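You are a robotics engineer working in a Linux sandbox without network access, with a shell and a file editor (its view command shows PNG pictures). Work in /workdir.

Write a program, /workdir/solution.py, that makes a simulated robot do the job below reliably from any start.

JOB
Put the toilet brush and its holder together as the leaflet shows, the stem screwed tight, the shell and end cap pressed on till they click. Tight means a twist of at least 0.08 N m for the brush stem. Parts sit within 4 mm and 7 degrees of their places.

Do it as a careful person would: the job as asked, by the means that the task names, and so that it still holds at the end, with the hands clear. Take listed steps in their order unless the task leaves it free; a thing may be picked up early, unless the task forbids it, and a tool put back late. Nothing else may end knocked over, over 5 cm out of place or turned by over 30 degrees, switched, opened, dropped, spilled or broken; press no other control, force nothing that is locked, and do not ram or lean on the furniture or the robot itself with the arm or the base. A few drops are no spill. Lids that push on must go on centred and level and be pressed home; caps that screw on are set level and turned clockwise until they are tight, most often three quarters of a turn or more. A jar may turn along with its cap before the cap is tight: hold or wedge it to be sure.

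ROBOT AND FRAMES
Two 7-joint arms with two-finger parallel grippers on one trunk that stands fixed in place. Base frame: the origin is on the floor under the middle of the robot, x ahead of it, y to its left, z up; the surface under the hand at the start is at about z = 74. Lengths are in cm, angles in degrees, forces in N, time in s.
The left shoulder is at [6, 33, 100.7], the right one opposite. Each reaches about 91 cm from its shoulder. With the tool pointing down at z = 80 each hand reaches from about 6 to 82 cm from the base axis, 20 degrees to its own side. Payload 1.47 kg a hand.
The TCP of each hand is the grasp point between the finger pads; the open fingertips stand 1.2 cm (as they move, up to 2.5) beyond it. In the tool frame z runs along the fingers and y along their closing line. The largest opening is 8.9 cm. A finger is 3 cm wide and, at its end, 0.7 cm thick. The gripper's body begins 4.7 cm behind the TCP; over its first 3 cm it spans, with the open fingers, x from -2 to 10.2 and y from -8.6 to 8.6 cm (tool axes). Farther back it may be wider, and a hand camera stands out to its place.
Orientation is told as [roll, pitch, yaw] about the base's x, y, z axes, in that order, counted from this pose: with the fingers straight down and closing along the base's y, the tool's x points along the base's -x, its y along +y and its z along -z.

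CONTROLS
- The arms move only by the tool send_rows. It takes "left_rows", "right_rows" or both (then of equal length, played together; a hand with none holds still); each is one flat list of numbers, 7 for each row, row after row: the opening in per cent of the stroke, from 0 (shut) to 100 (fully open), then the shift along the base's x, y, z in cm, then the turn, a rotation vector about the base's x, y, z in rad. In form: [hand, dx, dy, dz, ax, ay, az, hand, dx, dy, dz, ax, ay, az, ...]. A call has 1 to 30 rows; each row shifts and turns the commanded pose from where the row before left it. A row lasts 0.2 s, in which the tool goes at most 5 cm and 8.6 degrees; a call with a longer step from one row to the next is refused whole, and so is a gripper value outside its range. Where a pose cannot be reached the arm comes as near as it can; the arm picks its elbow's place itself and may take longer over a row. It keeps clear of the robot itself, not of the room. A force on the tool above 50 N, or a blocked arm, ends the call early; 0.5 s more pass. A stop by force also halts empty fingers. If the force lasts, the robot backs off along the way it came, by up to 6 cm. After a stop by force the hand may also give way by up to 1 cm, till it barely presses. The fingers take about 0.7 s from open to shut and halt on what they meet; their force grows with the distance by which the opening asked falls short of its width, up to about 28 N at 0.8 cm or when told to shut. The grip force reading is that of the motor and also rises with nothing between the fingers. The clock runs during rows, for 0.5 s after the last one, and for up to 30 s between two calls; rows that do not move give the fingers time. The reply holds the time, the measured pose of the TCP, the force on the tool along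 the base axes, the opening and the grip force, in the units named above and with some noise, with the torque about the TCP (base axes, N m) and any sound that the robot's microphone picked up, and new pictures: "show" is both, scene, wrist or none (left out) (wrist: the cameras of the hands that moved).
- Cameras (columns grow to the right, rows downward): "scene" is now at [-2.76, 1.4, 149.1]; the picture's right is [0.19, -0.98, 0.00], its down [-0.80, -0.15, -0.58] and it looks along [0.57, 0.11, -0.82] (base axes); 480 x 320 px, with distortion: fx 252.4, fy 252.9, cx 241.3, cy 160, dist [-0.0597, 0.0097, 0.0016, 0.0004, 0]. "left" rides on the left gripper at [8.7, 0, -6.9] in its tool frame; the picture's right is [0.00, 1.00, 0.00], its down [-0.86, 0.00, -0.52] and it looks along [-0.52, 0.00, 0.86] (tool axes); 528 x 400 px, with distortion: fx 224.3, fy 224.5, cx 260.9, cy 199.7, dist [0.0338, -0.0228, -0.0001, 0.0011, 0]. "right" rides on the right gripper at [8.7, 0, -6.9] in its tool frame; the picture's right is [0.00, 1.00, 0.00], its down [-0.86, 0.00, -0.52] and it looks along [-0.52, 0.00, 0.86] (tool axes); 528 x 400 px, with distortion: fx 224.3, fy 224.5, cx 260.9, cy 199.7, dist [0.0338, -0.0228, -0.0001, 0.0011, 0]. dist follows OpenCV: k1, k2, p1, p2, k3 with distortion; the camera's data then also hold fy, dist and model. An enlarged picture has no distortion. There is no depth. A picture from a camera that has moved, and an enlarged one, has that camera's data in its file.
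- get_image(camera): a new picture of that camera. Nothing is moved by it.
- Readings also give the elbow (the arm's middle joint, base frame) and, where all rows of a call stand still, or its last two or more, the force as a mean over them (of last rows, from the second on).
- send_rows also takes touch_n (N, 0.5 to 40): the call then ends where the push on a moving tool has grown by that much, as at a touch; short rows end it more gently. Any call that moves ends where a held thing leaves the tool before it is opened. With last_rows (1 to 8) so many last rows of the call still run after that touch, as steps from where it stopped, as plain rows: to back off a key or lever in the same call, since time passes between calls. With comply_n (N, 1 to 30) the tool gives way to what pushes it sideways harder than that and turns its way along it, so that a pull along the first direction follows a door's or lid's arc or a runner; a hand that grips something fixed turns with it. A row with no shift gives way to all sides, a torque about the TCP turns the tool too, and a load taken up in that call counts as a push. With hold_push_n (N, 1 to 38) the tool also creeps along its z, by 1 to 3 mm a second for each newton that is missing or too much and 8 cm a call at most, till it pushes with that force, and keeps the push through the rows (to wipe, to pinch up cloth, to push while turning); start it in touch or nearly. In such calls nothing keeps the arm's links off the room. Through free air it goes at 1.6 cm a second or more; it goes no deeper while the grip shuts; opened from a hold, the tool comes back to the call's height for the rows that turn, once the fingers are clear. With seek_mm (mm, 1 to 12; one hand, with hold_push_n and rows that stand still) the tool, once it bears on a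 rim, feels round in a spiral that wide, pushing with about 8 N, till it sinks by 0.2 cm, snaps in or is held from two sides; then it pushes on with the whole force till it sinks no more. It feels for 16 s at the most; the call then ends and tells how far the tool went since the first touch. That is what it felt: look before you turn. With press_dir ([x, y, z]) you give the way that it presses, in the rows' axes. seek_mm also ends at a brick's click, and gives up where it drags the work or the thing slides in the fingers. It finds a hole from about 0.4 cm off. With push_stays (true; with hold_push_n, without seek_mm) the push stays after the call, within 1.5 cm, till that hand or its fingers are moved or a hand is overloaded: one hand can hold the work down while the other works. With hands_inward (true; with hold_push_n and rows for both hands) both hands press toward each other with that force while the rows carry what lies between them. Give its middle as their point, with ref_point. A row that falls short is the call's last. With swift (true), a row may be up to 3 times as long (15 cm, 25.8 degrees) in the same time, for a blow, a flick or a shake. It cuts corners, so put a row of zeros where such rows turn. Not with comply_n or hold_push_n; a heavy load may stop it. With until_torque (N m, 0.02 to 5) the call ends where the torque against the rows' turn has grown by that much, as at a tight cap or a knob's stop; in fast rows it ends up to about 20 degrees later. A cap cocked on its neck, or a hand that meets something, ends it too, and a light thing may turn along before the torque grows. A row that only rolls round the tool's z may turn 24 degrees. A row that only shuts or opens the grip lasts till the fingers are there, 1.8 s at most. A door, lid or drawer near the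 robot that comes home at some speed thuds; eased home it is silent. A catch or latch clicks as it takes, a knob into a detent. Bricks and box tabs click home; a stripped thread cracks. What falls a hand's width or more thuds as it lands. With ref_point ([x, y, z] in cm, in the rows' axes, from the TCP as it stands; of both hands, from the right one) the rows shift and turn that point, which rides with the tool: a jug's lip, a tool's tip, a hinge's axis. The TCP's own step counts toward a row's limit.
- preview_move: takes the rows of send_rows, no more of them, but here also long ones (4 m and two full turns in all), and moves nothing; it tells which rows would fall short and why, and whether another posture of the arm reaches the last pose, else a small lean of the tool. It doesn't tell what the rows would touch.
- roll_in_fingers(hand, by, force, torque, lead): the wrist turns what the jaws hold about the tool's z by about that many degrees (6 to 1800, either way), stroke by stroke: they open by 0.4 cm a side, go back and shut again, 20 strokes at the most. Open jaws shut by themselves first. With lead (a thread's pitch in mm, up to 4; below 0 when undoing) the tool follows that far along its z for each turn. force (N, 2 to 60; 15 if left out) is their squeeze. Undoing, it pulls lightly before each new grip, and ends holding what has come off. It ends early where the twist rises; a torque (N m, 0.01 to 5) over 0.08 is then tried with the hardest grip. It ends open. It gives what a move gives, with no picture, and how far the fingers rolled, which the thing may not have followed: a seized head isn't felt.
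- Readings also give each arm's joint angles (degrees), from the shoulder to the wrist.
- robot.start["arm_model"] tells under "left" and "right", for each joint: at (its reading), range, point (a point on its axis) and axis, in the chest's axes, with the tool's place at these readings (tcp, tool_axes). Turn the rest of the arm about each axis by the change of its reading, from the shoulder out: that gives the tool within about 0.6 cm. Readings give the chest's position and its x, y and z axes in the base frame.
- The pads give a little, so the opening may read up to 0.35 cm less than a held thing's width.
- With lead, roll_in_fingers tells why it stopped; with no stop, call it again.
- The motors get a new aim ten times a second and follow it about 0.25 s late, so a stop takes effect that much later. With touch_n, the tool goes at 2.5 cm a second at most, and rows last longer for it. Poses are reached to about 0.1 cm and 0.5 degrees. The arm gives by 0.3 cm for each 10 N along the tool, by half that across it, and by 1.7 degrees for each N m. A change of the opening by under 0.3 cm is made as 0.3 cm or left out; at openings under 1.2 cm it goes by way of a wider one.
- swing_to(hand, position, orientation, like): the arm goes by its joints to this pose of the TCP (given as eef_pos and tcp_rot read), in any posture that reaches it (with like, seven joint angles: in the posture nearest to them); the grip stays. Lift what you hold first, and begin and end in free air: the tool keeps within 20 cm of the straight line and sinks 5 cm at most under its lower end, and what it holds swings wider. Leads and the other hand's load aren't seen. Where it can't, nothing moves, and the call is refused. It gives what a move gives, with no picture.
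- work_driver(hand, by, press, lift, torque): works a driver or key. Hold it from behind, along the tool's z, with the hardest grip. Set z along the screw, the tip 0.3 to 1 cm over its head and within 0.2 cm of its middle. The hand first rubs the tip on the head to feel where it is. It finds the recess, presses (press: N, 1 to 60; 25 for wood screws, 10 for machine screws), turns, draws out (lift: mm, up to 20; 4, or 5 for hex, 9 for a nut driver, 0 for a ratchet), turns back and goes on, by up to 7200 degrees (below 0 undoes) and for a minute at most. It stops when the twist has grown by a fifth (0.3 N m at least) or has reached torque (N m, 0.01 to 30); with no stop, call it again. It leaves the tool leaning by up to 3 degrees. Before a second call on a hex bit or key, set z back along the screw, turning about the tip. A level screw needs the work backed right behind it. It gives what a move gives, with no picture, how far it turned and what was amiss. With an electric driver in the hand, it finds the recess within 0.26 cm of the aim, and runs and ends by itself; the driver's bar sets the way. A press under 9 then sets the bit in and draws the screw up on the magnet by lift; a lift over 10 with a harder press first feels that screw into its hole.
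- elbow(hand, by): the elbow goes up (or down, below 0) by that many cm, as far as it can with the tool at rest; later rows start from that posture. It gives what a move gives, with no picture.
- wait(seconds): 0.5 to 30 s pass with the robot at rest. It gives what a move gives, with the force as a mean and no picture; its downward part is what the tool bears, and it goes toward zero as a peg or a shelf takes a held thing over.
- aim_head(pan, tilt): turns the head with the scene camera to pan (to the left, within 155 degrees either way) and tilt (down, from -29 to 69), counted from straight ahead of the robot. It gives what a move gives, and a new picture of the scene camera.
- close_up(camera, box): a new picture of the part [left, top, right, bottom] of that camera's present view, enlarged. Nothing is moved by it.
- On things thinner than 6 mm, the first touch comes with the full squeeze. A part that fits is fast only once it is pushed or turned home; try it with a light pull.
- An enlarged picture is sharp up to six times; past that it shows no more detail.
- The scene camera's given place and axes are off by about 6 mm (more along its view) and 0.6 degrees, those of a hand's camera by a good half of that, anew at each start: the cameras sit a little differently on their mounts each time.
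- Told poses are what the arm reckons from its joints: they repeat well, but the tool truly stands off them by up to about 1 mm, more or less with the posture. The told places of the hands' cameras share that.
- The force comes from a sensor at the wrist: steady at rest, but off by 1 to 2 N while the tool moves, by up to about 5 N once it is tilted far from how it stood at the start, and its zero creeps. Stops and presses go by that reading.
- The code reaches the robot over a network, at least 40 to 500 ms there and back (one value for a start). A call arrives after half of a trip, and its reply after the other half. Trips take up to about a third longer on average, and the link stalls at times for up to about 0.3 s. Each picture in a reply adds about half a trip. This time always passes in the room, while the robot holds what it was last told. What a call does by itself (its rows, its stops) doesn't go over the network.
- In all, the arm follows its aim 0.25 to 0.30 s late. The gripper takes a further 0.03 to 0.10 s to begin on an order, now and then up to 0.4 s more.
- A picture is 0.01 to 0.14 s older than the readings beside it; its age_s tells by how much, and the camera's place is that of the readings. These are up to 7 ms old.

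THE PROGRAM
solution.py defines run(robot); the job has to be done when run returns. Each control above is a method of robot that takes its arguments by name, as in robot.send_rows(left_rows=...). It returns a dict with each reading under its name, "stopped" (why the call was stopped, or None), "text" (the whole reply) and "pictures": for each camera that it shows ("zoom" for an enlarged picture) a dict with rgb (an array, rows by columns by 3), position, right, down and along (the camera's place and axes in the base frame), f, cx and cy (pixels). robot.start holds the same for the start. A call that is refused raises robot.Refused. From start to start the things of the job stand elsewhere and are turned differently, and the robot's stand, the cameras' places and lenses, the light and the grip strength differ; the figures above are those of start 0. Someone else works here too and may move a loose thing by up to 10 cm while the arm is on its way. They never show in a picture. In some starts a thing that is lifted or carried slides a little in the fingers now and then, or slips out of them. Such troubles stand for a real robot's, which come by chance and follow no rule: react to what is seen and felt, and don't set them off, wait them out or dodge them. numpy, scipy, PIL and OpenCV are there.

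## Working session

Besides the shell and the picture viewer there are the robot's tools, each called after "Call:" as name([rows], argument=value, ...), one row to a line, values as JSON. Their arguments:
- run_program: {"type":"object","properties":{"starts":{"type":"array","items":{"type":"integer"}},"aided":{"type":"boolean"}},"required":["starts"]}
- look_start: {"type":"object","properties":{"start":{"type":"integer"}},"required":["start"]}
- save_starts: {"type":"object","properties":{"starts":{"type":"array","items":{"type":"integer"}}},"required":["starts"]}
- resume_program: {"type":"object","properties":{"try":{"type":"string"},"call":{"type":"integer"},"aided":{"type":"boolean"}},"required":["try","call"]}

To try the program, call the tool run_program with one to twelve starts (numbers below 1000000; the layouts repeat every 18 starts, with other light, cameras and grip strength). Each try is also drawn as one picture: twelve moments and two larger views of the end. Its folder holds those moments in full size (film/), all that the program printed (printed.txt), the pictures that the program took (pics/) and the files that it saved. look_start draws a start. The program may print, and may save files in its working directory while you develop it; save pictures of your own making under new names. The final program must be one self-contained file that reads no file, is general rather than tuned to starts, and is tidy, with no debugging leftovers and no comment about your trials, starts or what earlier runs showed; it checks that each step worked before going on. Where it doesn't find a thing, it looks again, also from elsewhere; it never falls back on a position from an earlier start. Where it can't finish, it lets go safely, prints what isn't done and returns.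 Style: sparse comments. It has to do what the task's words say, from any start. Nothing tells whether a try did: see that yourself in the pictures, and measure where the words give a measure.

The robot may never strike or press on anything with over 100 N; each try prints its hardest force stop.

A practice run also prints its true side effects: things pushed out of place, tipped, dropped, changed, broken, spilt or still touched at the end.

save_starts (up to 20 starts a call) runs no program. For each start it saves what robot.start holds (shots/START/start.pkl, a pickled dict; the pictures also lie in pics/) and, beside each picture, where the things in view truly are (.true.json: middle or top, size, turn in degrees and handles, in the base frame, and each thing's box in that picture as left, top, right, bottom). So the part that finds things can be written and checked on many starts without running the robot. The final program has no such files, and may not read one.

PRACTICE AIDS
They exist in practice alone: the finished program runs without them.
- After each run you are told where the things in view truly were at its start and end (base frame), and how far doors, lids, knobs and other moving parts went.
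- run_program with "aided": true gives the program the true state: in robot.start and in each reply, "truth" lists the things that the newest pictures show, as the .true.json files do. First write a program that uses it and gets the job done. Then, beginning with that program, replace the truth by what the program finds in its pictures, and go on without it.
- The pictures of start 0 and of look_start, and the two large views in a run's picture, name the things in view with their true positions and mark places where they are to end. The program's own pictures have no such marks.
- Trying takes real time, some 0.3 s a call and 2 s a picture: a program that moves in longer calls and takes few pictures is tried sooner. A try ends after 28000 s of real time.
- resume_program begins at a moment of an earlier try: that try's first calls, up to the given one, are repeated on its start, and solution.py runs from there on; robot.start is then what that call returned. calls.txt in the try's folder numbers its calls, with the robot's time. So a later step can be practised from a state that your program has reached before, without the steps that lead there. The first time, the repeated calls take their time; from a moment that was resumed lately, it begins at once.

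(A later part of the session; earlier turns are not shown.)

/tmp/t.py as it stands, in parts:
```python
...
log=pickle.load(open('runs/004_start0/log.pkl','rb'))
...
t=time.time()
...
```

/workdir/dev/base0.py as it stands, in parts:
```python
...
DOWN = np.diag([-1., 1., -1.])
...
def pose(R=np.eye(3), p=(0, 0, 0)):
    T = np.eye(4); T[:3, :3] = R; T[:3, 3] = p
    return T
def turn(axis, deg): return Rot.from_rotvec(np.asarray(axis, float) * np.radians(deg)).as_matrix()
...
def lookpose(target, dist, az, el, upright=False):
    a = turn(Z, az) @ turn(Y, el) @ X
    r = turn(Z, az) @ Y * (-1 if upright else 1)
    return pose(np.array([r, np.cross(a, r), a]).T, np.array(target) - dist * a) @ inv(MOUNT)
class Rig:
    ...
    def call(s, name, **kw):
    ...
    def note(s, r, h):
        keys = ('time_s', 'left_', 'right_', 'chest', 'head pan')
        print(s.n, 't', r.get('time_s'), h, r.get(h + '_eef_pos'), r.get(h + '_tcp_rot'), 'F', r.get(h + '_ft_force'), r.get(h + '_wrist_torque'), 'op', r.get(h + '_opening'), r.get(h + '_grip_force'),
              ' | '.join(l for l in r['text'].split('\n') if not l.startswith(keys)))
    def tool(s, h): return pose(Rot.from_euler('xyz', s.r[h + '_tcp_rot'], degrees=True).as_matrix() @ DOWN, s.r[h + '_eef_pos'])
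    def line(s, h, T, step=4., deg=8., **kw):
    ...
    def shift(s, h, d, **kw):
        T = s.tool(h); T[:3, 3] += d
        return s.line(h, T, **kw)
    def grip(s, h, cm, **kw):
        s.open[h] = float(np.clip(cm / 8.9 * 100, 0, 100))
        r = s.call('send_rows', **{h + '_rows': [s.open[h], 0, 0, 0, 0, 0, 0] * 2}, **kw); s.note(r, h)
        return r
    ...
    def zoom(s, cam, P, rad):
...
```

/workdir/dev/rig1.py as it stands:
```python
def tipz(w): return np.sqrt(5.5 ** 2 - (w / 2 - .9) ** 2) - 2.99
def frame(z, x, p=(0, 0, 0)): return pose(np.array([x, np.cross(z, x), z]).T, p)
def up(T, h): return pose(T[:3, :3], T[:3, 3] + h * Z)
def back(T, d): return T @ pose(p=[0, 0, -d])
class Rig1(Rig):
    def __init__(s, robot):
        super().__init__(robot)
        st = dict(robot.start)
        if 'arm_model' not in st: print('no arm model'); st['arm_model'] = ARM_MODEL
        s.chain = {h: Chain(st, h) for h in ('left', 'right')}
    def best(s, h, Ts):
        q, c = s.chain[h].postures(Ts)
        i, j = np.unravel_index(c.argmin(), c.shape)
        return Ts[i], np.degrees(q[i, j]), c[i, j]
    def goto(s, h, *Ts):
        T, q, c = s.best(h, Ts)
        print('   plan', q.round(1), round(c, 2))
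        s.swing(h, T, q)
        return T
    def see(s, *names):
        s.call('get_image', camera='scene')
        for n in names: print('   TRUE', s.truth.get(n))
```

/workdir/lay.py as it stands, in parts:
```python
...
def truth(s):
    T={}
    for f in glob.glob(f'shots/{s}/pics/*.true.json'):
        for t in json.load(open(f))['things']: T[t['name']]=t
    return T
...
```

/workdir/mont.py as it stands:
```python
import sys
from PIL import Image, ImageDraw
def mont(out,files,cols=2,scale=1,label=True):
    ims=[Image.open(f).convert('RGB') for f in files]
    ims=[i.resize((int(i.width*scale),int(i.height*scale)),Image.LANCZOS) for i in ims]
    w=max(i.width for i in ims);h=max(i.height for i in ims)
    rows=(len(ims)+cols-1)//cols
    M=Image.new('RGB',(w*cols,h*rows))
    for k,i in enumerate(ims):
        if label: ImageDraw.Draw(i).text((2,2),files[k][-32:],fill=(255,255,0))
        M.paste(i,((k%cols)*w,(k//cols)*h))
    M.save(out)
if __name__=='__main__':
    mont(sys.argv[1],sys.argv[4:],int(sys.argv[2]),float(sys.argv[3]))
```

```bash
cd /workdir; D=$(ls -d runs/* | tail -1); grep -v zoom $D/printed.txt | sed 's/\(left\|right\) joints allow.*z of://' | cut -c1-260;  ls $D/pics/*.png | xargs -n1 basename | tr '\n' ' ' | sed 's/.png//g'
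```

```text
   plan [-11.9 -24.3   0.2 115.4   0.1  88.9  78.3] 0.04
1 t 5.3 right [40.02, -40.04, 112.01] [0.0, 0.0, 90.1] F [-0.2, 0.0, -0.2] [-0.01, -0.03, 0.0] op 8.89 0.1 
   q [-12.6, -24.2, 0.7, 115.3, 0.3, 89.0, 77.9]
   plan [  29.6  -37.6    0.6  142.7   -8.3   72.  -107.6] 0.08
2 t 7.0 left [33.64, 20.56, 101.65] [0.1, -8.8, 40.0] F [-0.4, -0.2, 0.7] [0.03, -0.05, -0.01] op 8.89 0.1 
   q [31.0, -37.7, -0.5, 142.7, -9.1, 72.4, -106.8]
   plan [-25.6  -7.4  -0.5 118.9  12.7  75.   59.9] 0.03
8 t 11.6 left [44.96, 46.83, 100.27] [0.1, -13.7, -89.8] F [-0.4, 0.0, -0.1] [0.01, -0.05, 0.02] op 8.89 0.1 
   q [-23.7, -7.6, -2.4, 119.0, 12.4, 74.9, 60.2]
   plan [  4.2 -23.1  -0.1 129.9   1.9  57.   -6.8] 0.0
14 t 14.2 left [48.3, 29.4, 105.66] [0.1, 16.4, 170.0] F [-0.6, -0.4, 0.1] [0.07, -0.08, 0.01] op 8.89 0.0 
   q [4.0, -23.4, 0.1, 130.1, 2.1, 56.9, -6.9]
   plan [-18.9 -21.7  -0.4 113.3  -0.2  88.4  70.7] 0.03
20 t 17.3 left [40.0, 45.0, 111.98] [0.0, -0.1, -90.1] F [-0.2, -0.3, 0.0] [0.04, -0.03, 0.0] op 8.89 0.0 
   q [-20.6, -21.8, 0.8, 113.3, 0.4, 88.4, 70.1]
   plan [  5.6 -50.2   9.9 152.7  18.3  61.1 146.5] 0.16
21 t 19.4 right [34.5, -20.98, 101.92] [0.1, -18.6, 40.2] F [0.3, -0.3, -0.1] [0.05, 0.04, 0.03] op 8.89 0.0 
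   q [3.9, -50.3, 11.1, 152.6, 19.6, 61.7, 145.0]
   plan [  1.9   0.6   0.1 105.3  14.   76.4  78.5] 0.04
28 t 23.0 right [53.16, -25.81, 103.56] [0.3, -13.9, 100.0] F [0.3, -0.2, -0.1] [0.03, 0.04, 0.02] op 8.89 0.0 
   q [2.6, 0.8, -0.5, 105.2, 14.1, 76.6, 78.6]
   plan [ 29.7   0.3   0.7 100.3  -6.2  64.3  22.3] 0.01
35 t 26.3 right [53.93, -7.42, 109.62] [-0.3, 16.0, -170.2] F [-0.3, 0.0, 0.0] [-0.01, -0.03, -0.01] op 8.89 0.0 
   q [16.5, 0.3, 13.7, 100.1, -5.9, 64.5, 22.1]
   plan [-11.9 -24.3   0.2 115.4   0.1  88.9  78.3] 0.04
42 t 29.0 right [40.0, -40.08, 112.03] [0.1, -0.2, 89.9] F [-0.3, 0.1, 0.0] [-0.02, -0.04, 0.0] op 8.89 0.1 
   q [-11.1, -24.2, -0.5, 115.2, -0.1, 89.1, 78.4]
43 t 30.6 left [40.01, 44.98, 111.98] [0.0, -0.1, -90.2] F [-0.1, 0.4, 0.1] [-0.06, 0.0, 0.0] op 2.16 0.2  [320.0, -110.0]
   plan [ 18.4 -44.1   1.7 169.4 -54.2  21.8  72.5] 0.62
44 t 32.7 left [40.57, 22.59, 96.12] [0.1, 45.1, -172.9] F [-0.3, 0.1, 0.5] [-0.01, 0.0, -0.03] op 2.16 0.0 
   q [19.0, -44.2, 1.2, 169.4, -54.9, 22.2, 73.1]
45 t 34.4 left [40.56, 22.54, 81.05] [-0.1, 44.9, -173.2] F [-0.1, -0.1, 0.4] [0.01, 0.03, 0.0] op 2.16 0.0  [360.0, -20.0]
46 t 35.2 left [40.65, 22.58, 81.15] [-0.1, 44.9, -173.1] F [0.0, 0.1, 0.6] [-0.01, 0.06, -0.02] op 2.16 0.0  [360.0, -20.0]
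47 t 37.9 left [44.04, 23.08, 77.57] [0.0, 44.9, -173.0] F [0.1, 0.0, 0.5] [0.0, 0.05, 0.0] op 2.16 0.0  [330.0, -10.0]
48 t 39.1 left [44.04, 23.08, 77.56] [0.1, 44.9, -173.0] F [0.0, -0.1, 0.4] [-0.05, 0.05, -0.02] op 0.59 27.2  [330.0, -10.0]
   TRUE {'name': 'holder shell', 'centre': [49.6, 28.7, 77.0], 'size': [10.0, 5.8, 10.5], 'yaw': 100.0, 'tilt': 91, 'foot_top_z': [73.9, 80.0]}
50 t 40.7 left [44.01, 23.09, 80.55] [0.2, 45.1, -172.9] F [-0.1, 0.0, -1.1] [-0.05, 0.03, -0.01] op 0.59 27.2  [330.0, -20.0]
   TRUE {'name': 'holder shell', 'centre': [49.6, 28.7, 80.0], 'size': [10.0, 5.8, 10.5], 'yaw': 100.0, 'tilt': 90, 'foot_top_z': [76.9, 83.0]}
52 t 43.1 left [44.01, 23.04, 102.56] [0.1, 45.0, -172.8] F [-0.1, -0.2, -1.0] [-0.03, 0.04, 0.01] op 0.59 27.4  [250.0, -190.0]
   TRUE {'name': 'holder shell', 'centre': [49.5, 28.7, 102.0], 'size': [10.0, 5.8, 10.5], 'yaw': 101.0, 'tilt': 91, 'foot_top_z': [98.9, 105.0]}
54 t 46.2 left [49.08, 23.07, 102.65] [-0.1, -44.5, -172.9] F [-0.1, -0.1, -1.0] [-0.07, -0.02, 0.03] op 0.59 27.3  [200.0, -200.0]
   TRUE {'name': 'holder shell', 'centre': [47.9, 27.9, 96.4], 'size': [10.0, 5.8, 10.5], 'yaw': 96.0, 'tilt': 177, 'foot_top_z': [90.8, 101.9]}
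[23.1, 34.8, -26.3, 64.9, 20.3, 127.5, 7.9]
56 t 47.9 left [49.08, 23.07, 102.59] [-0.1, -44.6, -172.9] F [-0.2, -0.1, -0.8] [-0.07, -0.03, 0.03] op 0.59 26.7 
000_left 000_right 000_scene 004_left 005_zoom 006_zoom 007_zoom 008_zoom 011_left 012_zoom 013_zoom 014_zoom 015_zoom 017_left 018_zoom 019_zoom 020_zoom 021_zoom 025_right 026_zoom 027_zoom 028_zoom 029_zoom 030_zoom 033_right 034_zoom 035_zoom 036_zoom 037_zoom 038_zoom 040_right 041_zoom 042_zoom 043_zoom 044_zoom 045_zoom 052_left 052_scene 053_left 054_left 055_scene 056_left 057_scene 058_left 059_scene 060_left 061_scene 
```

```bash
cd /workdir; P=runs/005_start0/pics; python mont.py /tmp/a.png 4 0.95 $(for i in 005 018 006 007 020 014 008 021 026 034 027 035 028 044 029 038; do echo $P/${i}_zoom.png; done)
```

```text
(no output)
```

View /tmp/a.png

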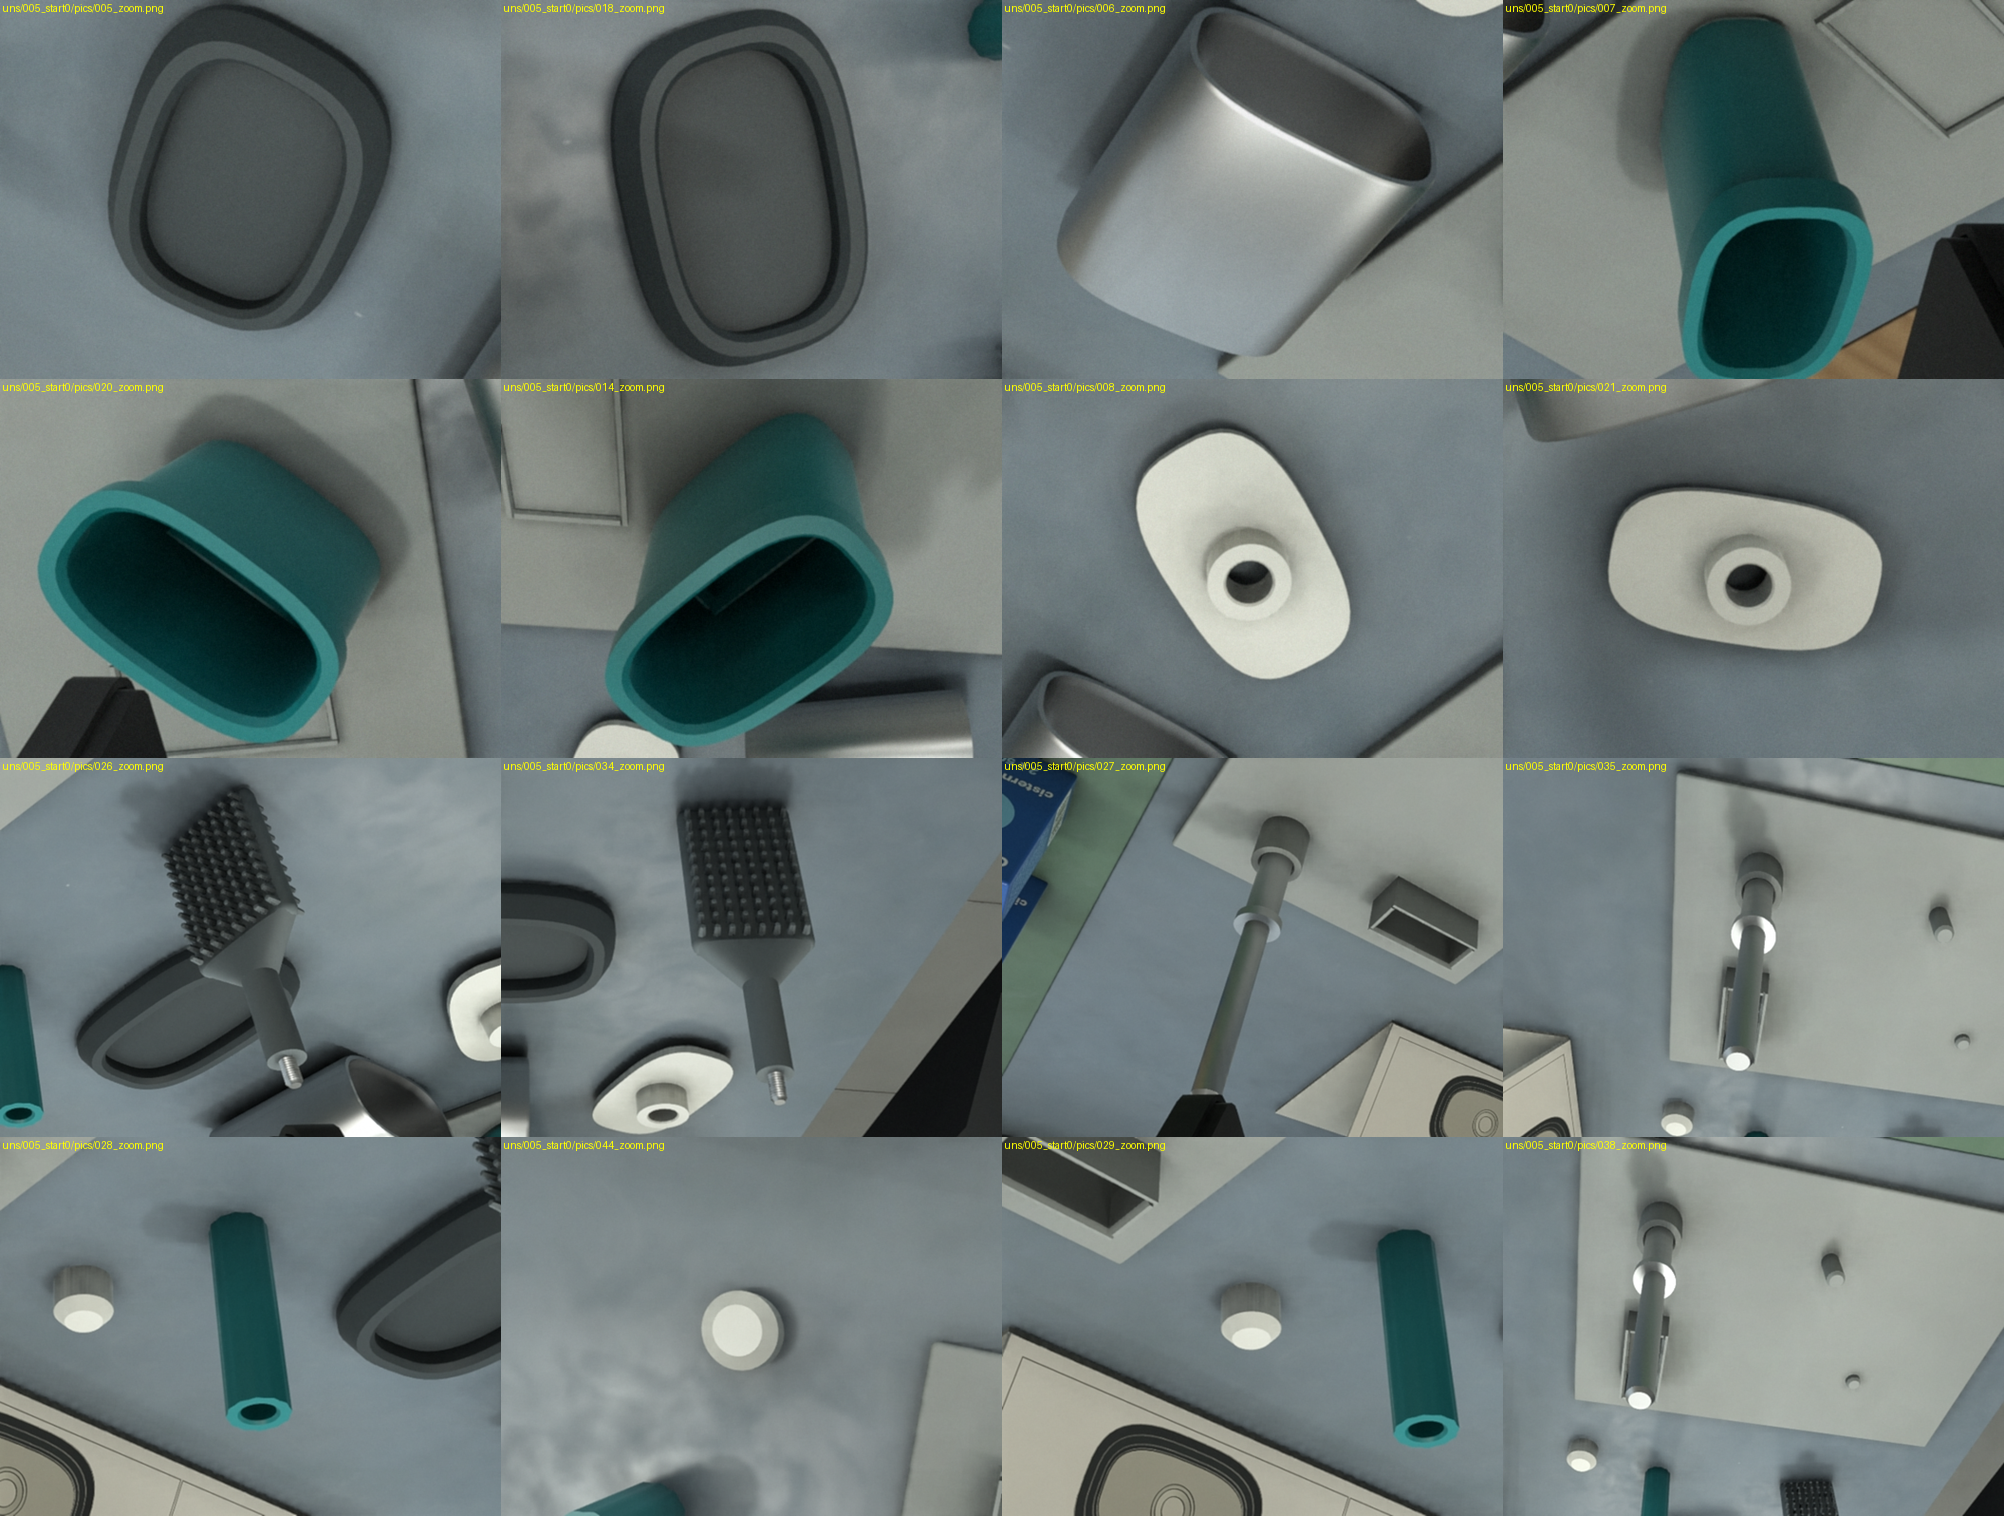

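```bash
cd /workdir && cat > dev/aid.py <<'E'
def tr(g, n):
    g.see(n); t = g.truth[n]
    return np.array(t['centre']), t['yaw'], t['foot_top_z']
def tops(p, yaws): return [pose(turn(Z, y) @ DOWN, p) for y in yaws]
def fine(g, h, T, **kw):
    g.line(h, T); return g.line(h, T, **kw)
def pick(g, h, n, tip, w, yaws=None, op=None, z0=104):
    c, yaw, ft = tr(g, n)
    g.grip(h, op or min(8.9, w + 2.5))
    T = g.goto(h, *tops([c[0], c[1], z0], yaws or (yaw, yaw + 180)))
    T[2, 3] = ft[1] - tip + tipz(w)
    fine(g, h, up(T, tip + 1)); g.line(h, T, touch_n=5)
    g.grip(h, 0, show='wrist')
    return T
def side(g, h, o, n, rad):
    c, yaw, ft = tr(g, n)
    g.zoom(o, c, rad); g.zoom('scene', c, rad)
def still(g, h, n=3, **kw):
    r = g.call('send_rows', **{h + '_rows': [g.open[h], 0, 0, 0, 0, 0, 0] * n}, **kw); g.note(r, h)
def over(g, h, n, xy, yaw=None):
    c, y, ft = tr(g, n); T = g.tool(h)
    if yaw is not None: T[:3, :3] = turn(Z, (yaw - y + 90) % 180 - 90) @ T[:3, :3]
    T[:2, 3] += xy[:2] - c[:2]
    fine(g, h, T, show='wrist')
    return ft
E
cat > dev/x3.py <<'E'
def run(robot):
    print(list(robot.start))
    g = Rig1(robot); L, R = 'left', 'right'
    g.shift(L, [4, 2, -15]); g.shift(L, [0, 0, -3], touch_n=3, step=.2); g.see('holder shell')
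    g.grip(L, 2.2); g.line(L, back(g.tool(L), 5)); g.shift(L, [0, 0, 15])
    f, fy, _ = tr(g, 'holder foot')
    g.goto(R, lookpose([f[0], f[1], 88], 33, 100, 22, True)); g.call('get_image', camera=R)
    T = pick(g, L, 'holder shell', 3.5, 5.8)
    g.shift(L, [0, 0, 20])
    T = g.goto(L, *tops([f[0], f[1], 103], (fy, fy + 180)))
    g.shift(L, [0, 0, -17]); ft = over(g, L, 'holder shell', f, fy); side(g, L, R, 'holder shell', 8)
    g.shift(L, [0, 0, -3], touch_n=4, step=.2); g.see('holder shell', 'holder foot')
    for n in (10, 20, 30, 38):
        still(g, L, 4, hold_push_n=n); g.see('holder shell', 'holder foot')
    g.grip(L, 8.9); g.shift(L, [0, 0, 20]); side(g, L, R, 'holder shell', 8)
    f, fy, _ = tr(g, 'holder foot')
    T = pick(g, L, 'drip cup', 1.1, 5.8)
    g.shift(L, [0, 0, 20])
    T = g.goto(L, *tops([f[0], f[1], 104], (fy, fy + 180)))
    g.shift(L, [0, 0, -7]); ft = over(g, L, 'drip cup', f, fy); side(g, L, R, 'drip cup', 7)
    g.shift(L, [0, 0, -11], touch_n=4, step=.4); g.see('drip cup', 'holder foot')
    g.grip(L, 8.9); g.shift(L, [0, 0, 20]); side(g, L, R, 'drip cup', 8)
    g.goto(L, lookpose([f[0], f[1], 86], 24, fy, 90)); g.zoom(L, [f[0], f[1], 86], 6)
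E
cat dev/base0.py dev/kin0.py dev/armmodel.py dev/rig1.py dev/aid.py dev/x3.py > solution.py
sed -i "s/keys = ('time_s', 'left_', 'right_', 'chest', 'head pan')/keys = ('time_s', 'left_', 'right_', 'chest', 'head pan', 'left joints allow', 'right joints allow')/" dev/base0.py solution.py
cat > last.sh <<'E'
D=$(ls -d runs/* | tail -1); grep -v -e zoom -e '   plan' -e '   q ' $D/printed.txt | sed "s/'size': [^]]*], //; s/[{}',]//g" | cut -c1-${1:-300};  ls $D/pics/*.png | xargs -n1 basename | grep -v scene | tr '\n' ' ' | sed 's/.png//g'
E
cat >> dev/base0.py <<'E'
E
cat > dev/tail.py <<'E'
_run = run
def run(robot):
    try: _run(robot)
    except Exception:
        import traceback; print(traceback.format_exc())
    print(' ' * 2600)
E
cat dev/tail.py >> solution.py
```

```text
(no output)
```

Call:
resume_program(try="005_start0", call=56, aided=true)

```text
start 0: the program ran to its end; ended at 122 s after 69 calls; force stops 0; side effects: brush stem is still touched; picture: runs/006_start0/film.png
truly, at the start (base frame, cm): holder foot middle [49.0, 13.1, 74.9], turned -173.0 degrees; drip cup middle [44.3, 42.8, 79.6], turned -140.0 degrees; brush head middle [39.4, 2.3, 80.9], turned 11.0 degrees; splash guard middle [36.9, 26.4, 75.2], turned -109.0 degrees; handle grip middle [53.3, 3.2, 78.2], turned 65.0 degrees; holder shell middle [49.8, 28.6, 76.9], turned 97.0 degrees; brush stem middle [55.3, -20.9, 83.0], turned -92.0 degrees; end cap middle [60.0, 0.6, 75.0], turned -93.0 degrees; cistern block box middle [61.0, -33.5, 78.1], turned -86.0 degrees; brush parts board middle [45.4, -15.1, 75.6], turned -92.0 degrees; cistern block box middle [70.0, -33.0, 78.1], turned -96.0 degrees; yellow display tray left inner wall middle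 [65.5, -43.1, 74.1], turned to 0.0 degrees (shut 90.0, open 0.0); yellow display tray left wall top middle [65.5, -46.0, 74.1], turned to 0.0 degrees (shut 90.0, open 0.0); yellow display tray left front ear middle [56.1, -48.9, 74.1], turned to 0.0 degrees (shut 90.0, open 0.0); yellow display tray left outer wall middle [65.5, -49.0, 74.1], turned to 0.0 degrees (shut 90.0, open 0.0); brush leaflet middle [78.2, 14.3, 87.3], turned -92.0 degrees
truly, at the end (base frame, cm): holder foot middle [49.0, 13.1, 74.9], turned -173.0 degrees; drip cup middle [49.1, 13.1, 81.6], turned -173.0 degrees; brush head middle [39.4, 2.3, 80.9], turned 11.0 degrees; splash guard middle [36.9, 26.4, 75.2], turned -109.0 degrees; handle grip middle [53.3, 3.2, 78.2], turned 65.0 degrees; holder shell middle [49.0, 13.0, 80.0], turned -173.0 degrees; brush stem middle [56.2, -20.7, 83.1], turned -90.0 degrees; end cap middle [60.0, 0.6, 75.0], turned -93.0 degrees; brush parts board middle [45.9, -15.3, 75.6], turned -90.0 degrees; cistern block box middle [61.0, -33.5, 78.1], turned -86.0 degrees; brush leaflet middle [78.2, 14.3, 87.3], turned -92.0 degrees; yellow display tray left inner wall middle [65.5, -43.1, 74.1], turned to 0.0 degrees (shut 90.0, open 0.0); holder parts board middle [47.2, 46.2, 74.5], turned -94.0 degrees; yellow display tray left front ear middle [56.1, -48.9, 74.1], turned to 0.0 degrees (shut 90.0, open 0.0)
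truly, parts that move: yellow display tray left inner wall turns from 90 (shut) to 0 (open) degrees: 0 at the start, 0 to 0 on the way, 0 at the end; yellow display tray left wall top turns from 90 (shut) to 0 (open) degrees: 0 at the start, 0 to 0 on the way, 0 at the end; yellow display tray left front ear turns from 90 (shut) to 0 (open) degrees: 0 at the start, 0 to 0 on the way, 0 at the end; yellow display tray left outer wall turns from 90 (shut) to 0 (open) degrees: 0 at the start, 0 to 0 on the way, 0 at the end
```

```bash
cd /workdir; bash last.sh 400
```

```text
[stopped text time_s left_eef_pos left_tcp_rot left_ft_force left_mean force left_wrist_torque left_opening left_grip_force left_joint angles left_elbow right_eef_pos right_tcp_rot right_ft_force right_mean force right_wrist_torque right_opening right_grip_force right_joint angles right_elbow chest position chest axes head pan tilt truth pictures arm_model]
4 t 49.6 left [53.18 25.09 87.67] [0.1 -44.5 -173.0] F [0.4 0.3 -0.6] [-0.1 -0.01 0.06] op 0.55 26.9 
5 t 52.5 left [53.13 25.07 85.7] [0.0 -44.6 -173.0] F [-0.4 -0.1 0.7] [-0.08 -0.05 0.04] op 0.55 27.5 stopped in row 12 (left hand): the force on the tool changed by as much as was asked; the commanded pose now lies on the rows line as far along as the tool got
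   TRUE name: holder shell centre: [52.0 29.9 79.5] yaw: 95.0 tilt: 177 foot_top_z: [74.0 85.0]
7 t 53.9 left [53.13 25.07 85.69] [-0.1 -44.6 -173.0] F [-0.1 0.1 0.3] [-0.03 -0.03 0.05] op 2.2 0.1 
8 t 54.9 left [56.6 25.45 89.28] [-0.2 -44.8 -172.9] F [-0.3 -0.3 -0.1] [0.01 0.0 0.0] op 2.2 0.0 
9 t 56.3 left [56.46 25.5 95.5] [0.1 -44.6 -172.8] F [-0.2 -0.5 -0.2] [0.01 0.01 0.0] op 2.2 0.1 left hand out of reach approached as far as the arm can: row 2 (row 2: the arm is stretched; short by 1.3 cm and 0.0 degrees)
   TRUE name: holder foot centre: [49.0 13.1 74.9] yaw: -173.0 tilt: 0 foot_top_z: [74.0 75.8]
11 t 61.6 right [53.08 -9.63 94.65] [130.7 87.7 46.9] F [-14.5 -9.8 40.8] [-4.69 -0.57 -1.69] op 8.89 0.0 
   TRUE name: holder shell centre: [52.0 29.9 79.5] yaw: 95.0 tilt: 177 foot_top_z: [74.0 85.0]
14 t 63.4 left [56.33 25.57 95.57] [0.1 -44.5 -172.8] F [0.0 -0.2 0.3] [-0.01 -0.01 0.02] op 8.27 0.1 
15 t 66.9 left [51.99 29.94 104.01] [0.1 0.0 95.1] F [-0.1 0.1 0.2] [-0.01 -0.01 0.0] op 8.27 0.1 
16 t 68.3 left [52.09 29.86 88.17] [-0.1 0.0 95.1] F [0.2 0.1 0.5] [-0.03 0.03 0.0] op 8.27 0.1 
17 t 69.1 left [51.96 29.93 88.09] [-0.1 0.0 95.1] F [0.3 0.3 0.6] [-0.05 0.05 0.0] op 8.27 0.0 
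18 t 71.5 left [52.02 29.85 83.63] [-0.1 0.1 94.6] F [0.1 0.3 0.5] [-0.06 0.01 -0.01] op 8.27 0.0 
19 t 73.0 left [51.99 29.89 83.62] [0.0 0.1 94.6] F [-0.7 -0.3 1.3] [-0.01 0.02 0.01] op 5.81 27.4 
20 t 74.8 left [51.93 29.9 103.64] [0.0 0.1 94.6] F [-0.2 0.2 -0.5] [-0.04 -0.03 0.0] op 5.81 28.2 
21 t 77.8 left [49.04 13.1 103.03] [0.1 0.2 -172.9] F [-0.1 -0.3 -0.6] [0.04 -0.01 0.0] op 5.81 28.0 
22 t 79.5 left [49.08 13.12 86.1] [0.1 0.3 -173.0] F [0.0 0.1 -0.9] [-0.02 -0.01 0.0] op 5.81 27.8 
   TRUE name: holder shell centre: [48.8 13.1 81.7] yaw: -172.0 tilt: 180 foot_top_z: [76.4 87.0]
24 t 80.4 left [49.2 13.07 86.01] [0.1 0.3 -174.0] F [0.0 0.4 -0.7] [-0.07 0.01 0.0] op 5.81 27.9 
25 t 81.2 left [49.3 13.19 86.05] [0.1 0.3 -174.0] F [0.0 0.1 -0.7] [-0.02 0.0 0.0] op 5.81 27.6 
   TRUE name: holder shell centre: [49.0 13.1 81.7] yaw: -173.0 tilt: 180 foot_top_z: [76.4 87.0]
29 t 83.5 left [49.36 13.2 85.19] [-0.1 0.1 -173.9] F [-2.5 0.4 1.8] [0.11 0.06 0.05] op 5.81 27.4 stopped in row 7 (left hand): the force on the tool changed by as much as was asked; the commanded pose now lies on the rows line as far along as the tool got
   TRUE name: holder shell centre: [49.1 13.1 80.8] yaw: -173.0 tilt: 180 foot_top_z: [75.6 86.1]
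   TRUE name: holder foot centre: [49.0 13.1 74.9] yaw: -173.0 tilt: 0 foot_top_z: [74.0 75.8]
31 t 85.0 left [49.36 13.16 85.19] [-0.2 0.1 -173.8] F [-6.2 1.7 8.9] [0.16 0.19 0.09] op 5.81 28.6 
   TRUE name: holder shell centre: [49.1 13.1 80.8] yaw: -173.0 tilt: 180 foot_top_z: [75.6 86.1]
   TRUE name: holder foot centre: [49.0 13.1 74.9] yaw: -173.0 tilt: 0 foot_top_z: [74.0 75.8]
33 t 86.5 left [49.29 13.09 85.12] [-0.2 0.2 -173.9] F [-11.7 3.9 18.7] [0.19 0.22 0.08] op 5.81 27.9 
   TRUE name: holder shell centre: [49.0 13.1 80.8] yaw: -173.0 tilt: 179 foot_top_z: [75.5 86.1]
   TRUE name: holder foot centre: [49.0 13.1 74.9] yaw: -173.0 tilt: 0 foot_top_z: [74.0 75.8]
35 t 88.0 left [49.23 13.18 84.07] [-0.2 -0.1 -174.0] F [-12.5 5.0 19.5] [0.19 0.36 0.03] op 5.81 27.5 
   TRUE name: holder shell centre: [48.7 13.1 80.4] yaw: -173.0 tilt: 175 foot_top_z: [74.8 86.1]
   TRUE name: holder foot centre: [49.0 13.1 74.9] yaw: -173.0 tilt: 0 foot_top_z: [74.0 75.8]
37 t 89.6 left [49.86 13.18 82.39] [0.2 0.8 -173.9] F [-0.8 3.8 18.7] [0.08 0.22 0.03] op 5.81 27.9 
   TRUE name: holder shell centre: [49.0 13.0 80.0] yaw: -173.0 tilt: 180 foot_top_z: [74.8 85.3]
   TRUE name: holder foot centre: [49.0 13.1 74.9] yaw: -173.0 tilt: 0 foot_top_z: [74.0 75.8]
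39 t 92.8 left [49.71 13.15 82.42] [0.2 0.3 -173.9] F [0.1 -0.2 0.2] [0.02 0.02 0.0] op 8.84 0.1 
40 t 94.4 left [49.27 13.19 101.19] [-0.1 -0.1 -173.9] F [0.1 -0.1 0.0] [0.02 0.01 0.0] op 8.84 0.0 
   TRUE name: holder shell centre: [49.0 13.0 80.0] yaw: -173.0 tilt: 180 foot_top_z: [74.8 85.3]
   TRUE name: holder foot centre: [49.0 13.1 74.9] yaw: -173.0 tilt: 0 foot_top_z: [74.0 75.8]
   TRUE name: drip cup centre: [44.3 42.8 79.6] yaw: -140.0 tilt: 0 foot_top_z: [74.8 84.5]
46 t 96.1 left [49.23 13.12 101.25] [-0.1 -0.1 -173.9] F [0.2 0.3 0.2] [-0.04 0.03 0.0] op 8.36 0.1 
47 t 98.3 left [44.35 42.64 103.99] [-0.1 0.2 -140.2] F [0.1 0.2 0.5] [-0.04 0.02 0.0] op 8.36 0.0 
48 t 100.9 left [44.31 42.95 87.64] [0.2 -0.3 -139.6] F [-0.2 0.2 0.1] [-0.03 -0.03 0.0] op 8.36 0.2 
49 t 101.8 left [44.3 42.83 87.64] [-0.2 -0.1 -140.1] F [-0.5 0.2 0.5] [-0.04 -0.07 0.0] op 8.36 0.0 
50 t 103.2 left [44.19 42.81 85.56] [0.0 0.3 -140.1] F [0.0 0.0 0.6] [-0.01 0.01 0.0] op 8.36 0.1 
51 t 104.7 left [44.21 42.76 85.55] [0.0 0.3 -140.1] F [-0.1 -0.2 0.0] [0.04 -0.04 0.0] op 5.81 27.4 
52 t 106.3 left [44.21 42.79 105.55] [0.0 0.3 -140.1] F [0.3 0.3 -0.2] [-0.05 0.05 0.0] op 5.81 27.9 
53 t 108.0 left [49.02 13.04 104.0] [-0.1 -0.1 -173.0] F [0.0 -0.2 -0.1] [0.02 0.01 0.0] op 5.81 27.7 
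54 t 109.1 left [49.03 13.08 97.07] [-0.1 0.0 -172.9] F [-0.3 -0.1 0.1] [0.01 -0.04 0.0] op 5.81 27.8 
   TRUE name: drip cup centre: [49.1 13.1 91.1] yaw: -172.0 tilt: 0 foot_top_z: [86.2 96.0]
56 t 110.0 left [48.88 13.06 97.0] [-0.1 0.0 -174.1] F [0.0 0.2 -0.5] [-0.04 0.01 0.0] op 5.81 27.6 
57 t 110.8 left [48.96 13.1 97.07] [-0.1 0.0 -174.0] F [0.3 0.0 0.1] [0.0 0.04 0.0] op 5.81 27.2 
   TRUE name: drip cup centre: [49.1 13.1 91.2] yaw: -173.0 tilt: 0 foot_top_z: [86.3 96.0]
61 t 117.0 left [48.95 13.07 87.56] [-0.1 0.1 -174.0] F [0.0 0.3 1.0] [-0.01 0.0 0.01] op 5.81 27.7 stopped in row 27 (left hand): the force on the tool changed by as much as was asked; the commanded pose now lies on the rows line as far along as the tool got
   TRUE name: drip cup centre: [49.1 13.1 81.7] yaw: -173.0 tilt: 0 foot_top_z: [76.8 86.5]
   TRUE name: holder foot centre: [49.0 13.1 74.9] yaw: -173.0 tilt: 0 foot_top_z: [74.0 75.8]
63 t 118.6 left [48.95 13.07 87.57] [-0.2 0.0 -174.0] F [0.1 0.1 0.6] [-0.02 0.02 0.01] op 8.89 0.1 
64 t 120.2 left [48.92 13.09 107.51] [-0.1 0.0 -174.0] F [-0.5 -0.1 -0.3] [0.0 -0.07 0.0] op 8.89 0.1 
   TRUE name: drip cup centre: [49.1 13.1 81.6] yaw: -173.0 tilt: 0 foot_top_z: [76.8 86.5]
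68 t 122.1 left [45.19 12.59 99.65] [0.1 31.2 -173.0] F [-0.1 0.1 0.4] [-0.01 0.02 -0.02] op 8.89 0.0 
                                                                                                                                                                                                                                                                                                                                                                                                                
067_left 068_right 078_right 086_left 094_left 096_zoom 097_zoom 111_zoom 112_zoom 121_left 128_left 130_zoom 131_zoom 138_zoom 139_zoom 141_zoom 
```

```bash
cd /workdir && sed -n '55,70p' runs/006_start0/calls.txt | tr '\n' ';'; cat > dev/x4.py <<'E'
def rows(g, h, d, n=1, pause=0, **kw):
    r = g.call('send_rows', **{h + '_rows': [g.open[h], *d] * n + [g.open[h], 0, 0, 0, 0, 0, 0] * pause}, **kw); g.note(r, h)
def run(robot):
    g = Rig1(robot); L, R = 'left', 'right'
    g.open[L] = 25
    f, fy, _ = tr(g, 'holder foot')
    T = pick(g, L, 'holder shell', 3.5, 5.8)
    g.shift(L, [0, 0, 20])
    T = g.goto(L, *tops([f[0], f[1], 103], (fy, fy + 180)))
    for i in range(2): g.note(g.call('wait', seconds=.5), L)
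    rows(g, L, [0, 0, -4, 0, 0, 0], 4)
    for i in range(4): g.note(g.call('wait', seconds=.5), L)
    for d in (.03, .03, .03, -.03, -.03, -.03): rows(g, L, [d, 0, 0, 0, 0, 0])
    for d in (.1, -.1): rows(g, L, [0, d, 0, 0, 0, 0])
    for d in (.0035, .0035, -.007): rows(g, L, [0, 0, 0, d, 0, 0])
    for i in range(4): rows(g, L, [0, 0, -.25, 0, 0, 0])
    c, y, ft = tr(g, 'holder shell')
    rows(g, L, [*(f - c)[:2], 0, 0, 0, 0])
    still(g, L, 3, hold_push_n=14, seek_mm=3); g.see('holder shell', 'holder foot')
    g.grip(L, 8); g.shift(L, [0, 0, 5]); g.grip(L, 5.0)
    g.shift(L, [0, 0, -3], touch_n=4, step=.2)
    for n in (15, 25, 32, 38):
        still(g, L, 4, hold_push_n=n); g.see('holder shell')
    g.shift(L, [0, 0, 3]); g.see('holder shell')
E
cat > mk.sh <<'E'
cat dev/base0.py dev/kin0.py dev/rig1.py dev/aid.py "$@" dev/tail.py > solution.py
E
bash mk.sh dev/x4.py
```

```text
55 46.3 s get_image;56 47.9 s wait;57 48.0 s get_image;58 48.1 s get_image;59 48.2 s get_image;60 49.6 s send_rows;61 52.5 s send_rows;62 52.6 s get_image;63 53.9 s send_rows;64 54.9 s send_rows;65 56.3 s send_rows;66 56.4 s get_image;67 61.6 s swing_to;68 61.7 s get_image;69 61.8 s get_image;70 63.4 s send_rows;
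```

Call:
resume_program(try="006_start0", call=65, aided=true)

```text
start 0: the program ran to its end; ended at 57 s after 4 calls; force stops 0; side effects: none; picture: runs/007_start0/film.png
truly, at the start (base frame, cm): holder foot middle [49.0, 13.1, 74.9], turned -173.0 degrees; drip cup middle [44.3, 42.8, 79.6], turned -140.0 degrees; brush head middle [39.4, 2.3, 80.9], turned 11.0 degrees; splash guard middle [36.9, 26.4, 75.2], turned -109.0 degrees; handle grip middle [53.3, 3.2, 78.2], turned 65.0 degrees; holder shell middle [49.8, 28.6, 76.9], turned 97.0 degrees; brush stem middle [55.3, -20.9, 83.0], turned -92.0 degrees; end cap middle [60.0, 0.6, 75.0], turned -93.0 degrees; cistern block box middle [61.0, -33.5, 78.1], turned -86.0 degrees; brush parts board middle [45.4, -15.1, 75.6], turned -92.0 degrees; cistern block box middle [70.0, -33.0, 78.1], turned -96.0 degrees; yellow display tray left inner wall middle [65.5, -43.1, 74.1], turned to 0.0 degrees (shut 90.0, open 0.0); yellow display tray left wall top middle [65.5, -46.0, 74.1], turned to 0.0 degrees (shut 90.0, open 0.0); yellow display tray left front ear middle [56.1, -48.9, 74.1], turned to 0.0 degrees (shut 90.0, open 0.0); yellow display tray left outer wall middle [65.5, -49.0, 74.1], turned to 0.0 degrees (shut 90.0, open 0.0); brush leaflet middle [78.2, 14.3, 87.3], turned -92.0 degrees
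truly, at the end (base frame, cm): 
truly, parts that move: yellow display tray left inner wall turns from 90 (shut) to 0 (open) degrees: 0 at the start, 0 to 0 on the way, 0 at the end; yellow display tray left wall top turns from 90 (shut) to 0 (open) degrees: 0 at the start, 0 to 0 on the way, 0 at the end; yellow display tray left front ear turns from 90 (shut) to 0 (open) degrees: 0 at the start, 0 to 0 on the way, 0 at the end; yellow display tray left outer wall turns from 90 (shut) to 0 (open) degrees: 0 at the start, 0 to 0 on the way, 0 at the end
```

```bash
cd /workdir; bash last.sh 400 | tail -n +9
```

```text
  File "solution.py" line 161 in tr
    g.see(n); t = g.truth[n]
                  ~~~~~~~^^^
KeyError: holder foot

                                                                                                                                                                                                                                                                                                                                                                                                                
079_left 080_right 
```

```bash
cd /workdir && sed -i "s/    g.open\[L\] = 25/    g.open[L] = 25; g.goto(L, pose(turn(Z, -90) @ DOWN, [45, 48, 108]))/" dev/x4.py; bash mk.sh dev/x4.py
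```

```text
(no output)
```

Call:
resume_program(try="006_start0", call=65, aided=true)

```text
start 0: the program ran to its end; ended at 59 s after 5 calls; force stops 0; side effects: none; picture: runs/008_start0/film.png
truly, at the start (base frame, cm): holder foot middle [49.0, 13.1, 74.9], turned -173.0 degrees; drip cup middle [44.3, 42.8, 79.6], turned -140.0 degrees; brush head middle [39.4, 2.3, 80.9], turned 11.0 degrees; splash guard middle [36.9, 26.4, 75.2], turned -109.0 degrees; handle grip middle [53.3, 3.2, 78.2], turned 65.0 degrees; holder shell middle [49.8, 28.6, 76.9], turned 97.0 degrees; brush stem middle [55.3, -20.9, 83.0], turned -92.0 degrees; end cap middle [60.0, 0.6, 75.0], turned -93.0 degrees; cistern block box middle [61.0, -33.5, 78.1], turned -86.0 degrees; brush parts board middle [45.4, -15.1, 75.6], turned -92.0 degrees; cistern block box middle [70.0, -33.0, 78.1], turned -96.0 degrees; yellow display tray left inner wall middle [65.5, -43.1, 74.1], turned to 0.0 degrees (shut 90.0, open 0.0); yellow display tray left wall top middle [65.5, -46.0, 74.1], turned to 0.0 degrees (shut 90.0, open 0.0); yellow display tray left front ear middle [56.1, -48.9, 74.1], turned to 0.0 degrees (shut 90.0, open 0.0); yellow display tray left outer wall middle [65.5, -49.0, 74.1], turned to 0.0 degrees (shut 90.0, open 0.0); brush leaflet middle [78.2, 14.3, 87.3], turned -92.0 degrees
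truly, at the end (base frame, cm): 
truly, parts that move: yellow display tray left inner wall turns from 90 (shut) to 0 (open) degrees: 0 at the start, 0 to 0 on the way, 0 at the end; yellow display tray left wall top turns from 90 (shut) to 0 (open) degrees: 0 at the start, 0 to 0 on the way, 0 at the end; yellow display tray left front ear turns from 90 (shut) to 0 (open) degrees: 0 at the start, 0 to 0 on the way, 0 at the end; yellow display tray left outer wall turns from 90 (shut) to 0 (open) degrees: 0 at the start, 0 to 0 on the way, 0 at the end
```

```bash
cd /workdir; bash last.sh 400 | tail -n +10
```

```text
  File "solution.py" line 161 in tr
    g.see(n); t = g.truth[n]
                  ~~~~~~~^^^
KeyError: holder foot

                                                                                                                                                                                                                                                                                                                                                                                                                
080_left 081_right 
```

```bash
cd /workdir; head -c 1500 runs/008_start0/printed.txt; tail -n 8 runs/008_start0/calls.txt; ls runs/008_start0/pics; python - <<'E'
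import pickle
for d in ('006','008'):
  for n,name,kw,r in pickle.load(open(f'runs/{d}_start0/log.pkl','rb'))[:7]: print(n,name,[t['name'] for t in r.get('truth',[{'name':'NOKEY'}])][:5])
E
```

```text
   plan [-20.8 -11.8  -0.2 110.9  -0.   80.9  69. ] 0.03
4 t 59.4 left [45.03, 48.0, 107.96] [0.1, 0.0, -90.1] F [0.4, -0.1, 0.4] [0.02, 0.05, 0.0] op 2.2 0.0 
   q [-20.5, -11.9, -0.5, 111.1, -0.1, 80.7, 68.9]
   TRUE None
Traceback (most recent call last):
  File "solution.py", line 211, in run
    try: _run(robot)
         ~~~~^^^^^^^
  File "solution.py", line 190, in run
    f, fy, _ = tr(g, 'holder foot')
               ~~^^^^^^^^^^^^^^^^^^
  File "solution.py", line 161, in tr
    g.see(n); t = g.truth[n]
                  ~~~~~~~^^^
KeyError: 'holder foot'

                                                                                                                                                                                                                                                                                                                                                                                                                                                                                                                                                                                                                                                                                                                                                                                                                                                                                                                                                                63 53.9 s send_rows
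64 54.9 s send_rows
65 56.3 s send_rows
66 56.3 s get_image
67 56.4 s get_image
68 56.5 s get_image
69 59.4 s swing_to
70 59.4 s get_image
079_scene.json
079_scene.png
080_left.json
080_left.png
081_right.json
081_right.png
083_scene.json
083_scene.png
1 get_image ['holder foot', 'drip cup', 'brush head', 'splash guard', 'handle grip']
2 get_image ['holder foot', 'drip cup', 'brush head', 'splash guard', 'handle grip']
3 get_image ['holder foot', 'drip cup', 'brush head', 'splash guard', 'handle grip']
4 send_rows ['holder foot', 'drip cup', 'brush head', 'splash guard', 'handle grip']
5 send_rows ['holder foot', 'drip cup', 'brush head', 'splash guard', 'handle grip']
6 get_image ['holder foot', 'drip cup', 'brush head', 'splash guard', 'handle grip']
7 send_rows []
1 get_image []
2 get_image []
3 get_image []
4 swing_to []
5 get_image []
```

```bash
cd /workdir; python -c "
from PIL import Image; import numpy as np,glob
for f in sorted(glob.glob('runs/008_start0/pics/*.png')): a=np.array(Image.open(f)); print(f,a.shape,a.mean())"; python mont.py /tmp/a.png 3 1 runs/008_start0/pics/083_scene.png runs/006_start0/pics/{096,111,130,138,141}_zoom.png
```

```text
runs/008_start0/pics/079_scene.png (320, 480, 3) 115.92387586805556
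runs/008_start0/pics/080_left.png (400, 528, 3) 90.34240056818182
runs/008_start0/pics/081_right.png (400, 528, 3) 106.94055082070707
runs/008_start0/pics/083_scene.png (320, 480, 3) 109.36048177083333
```

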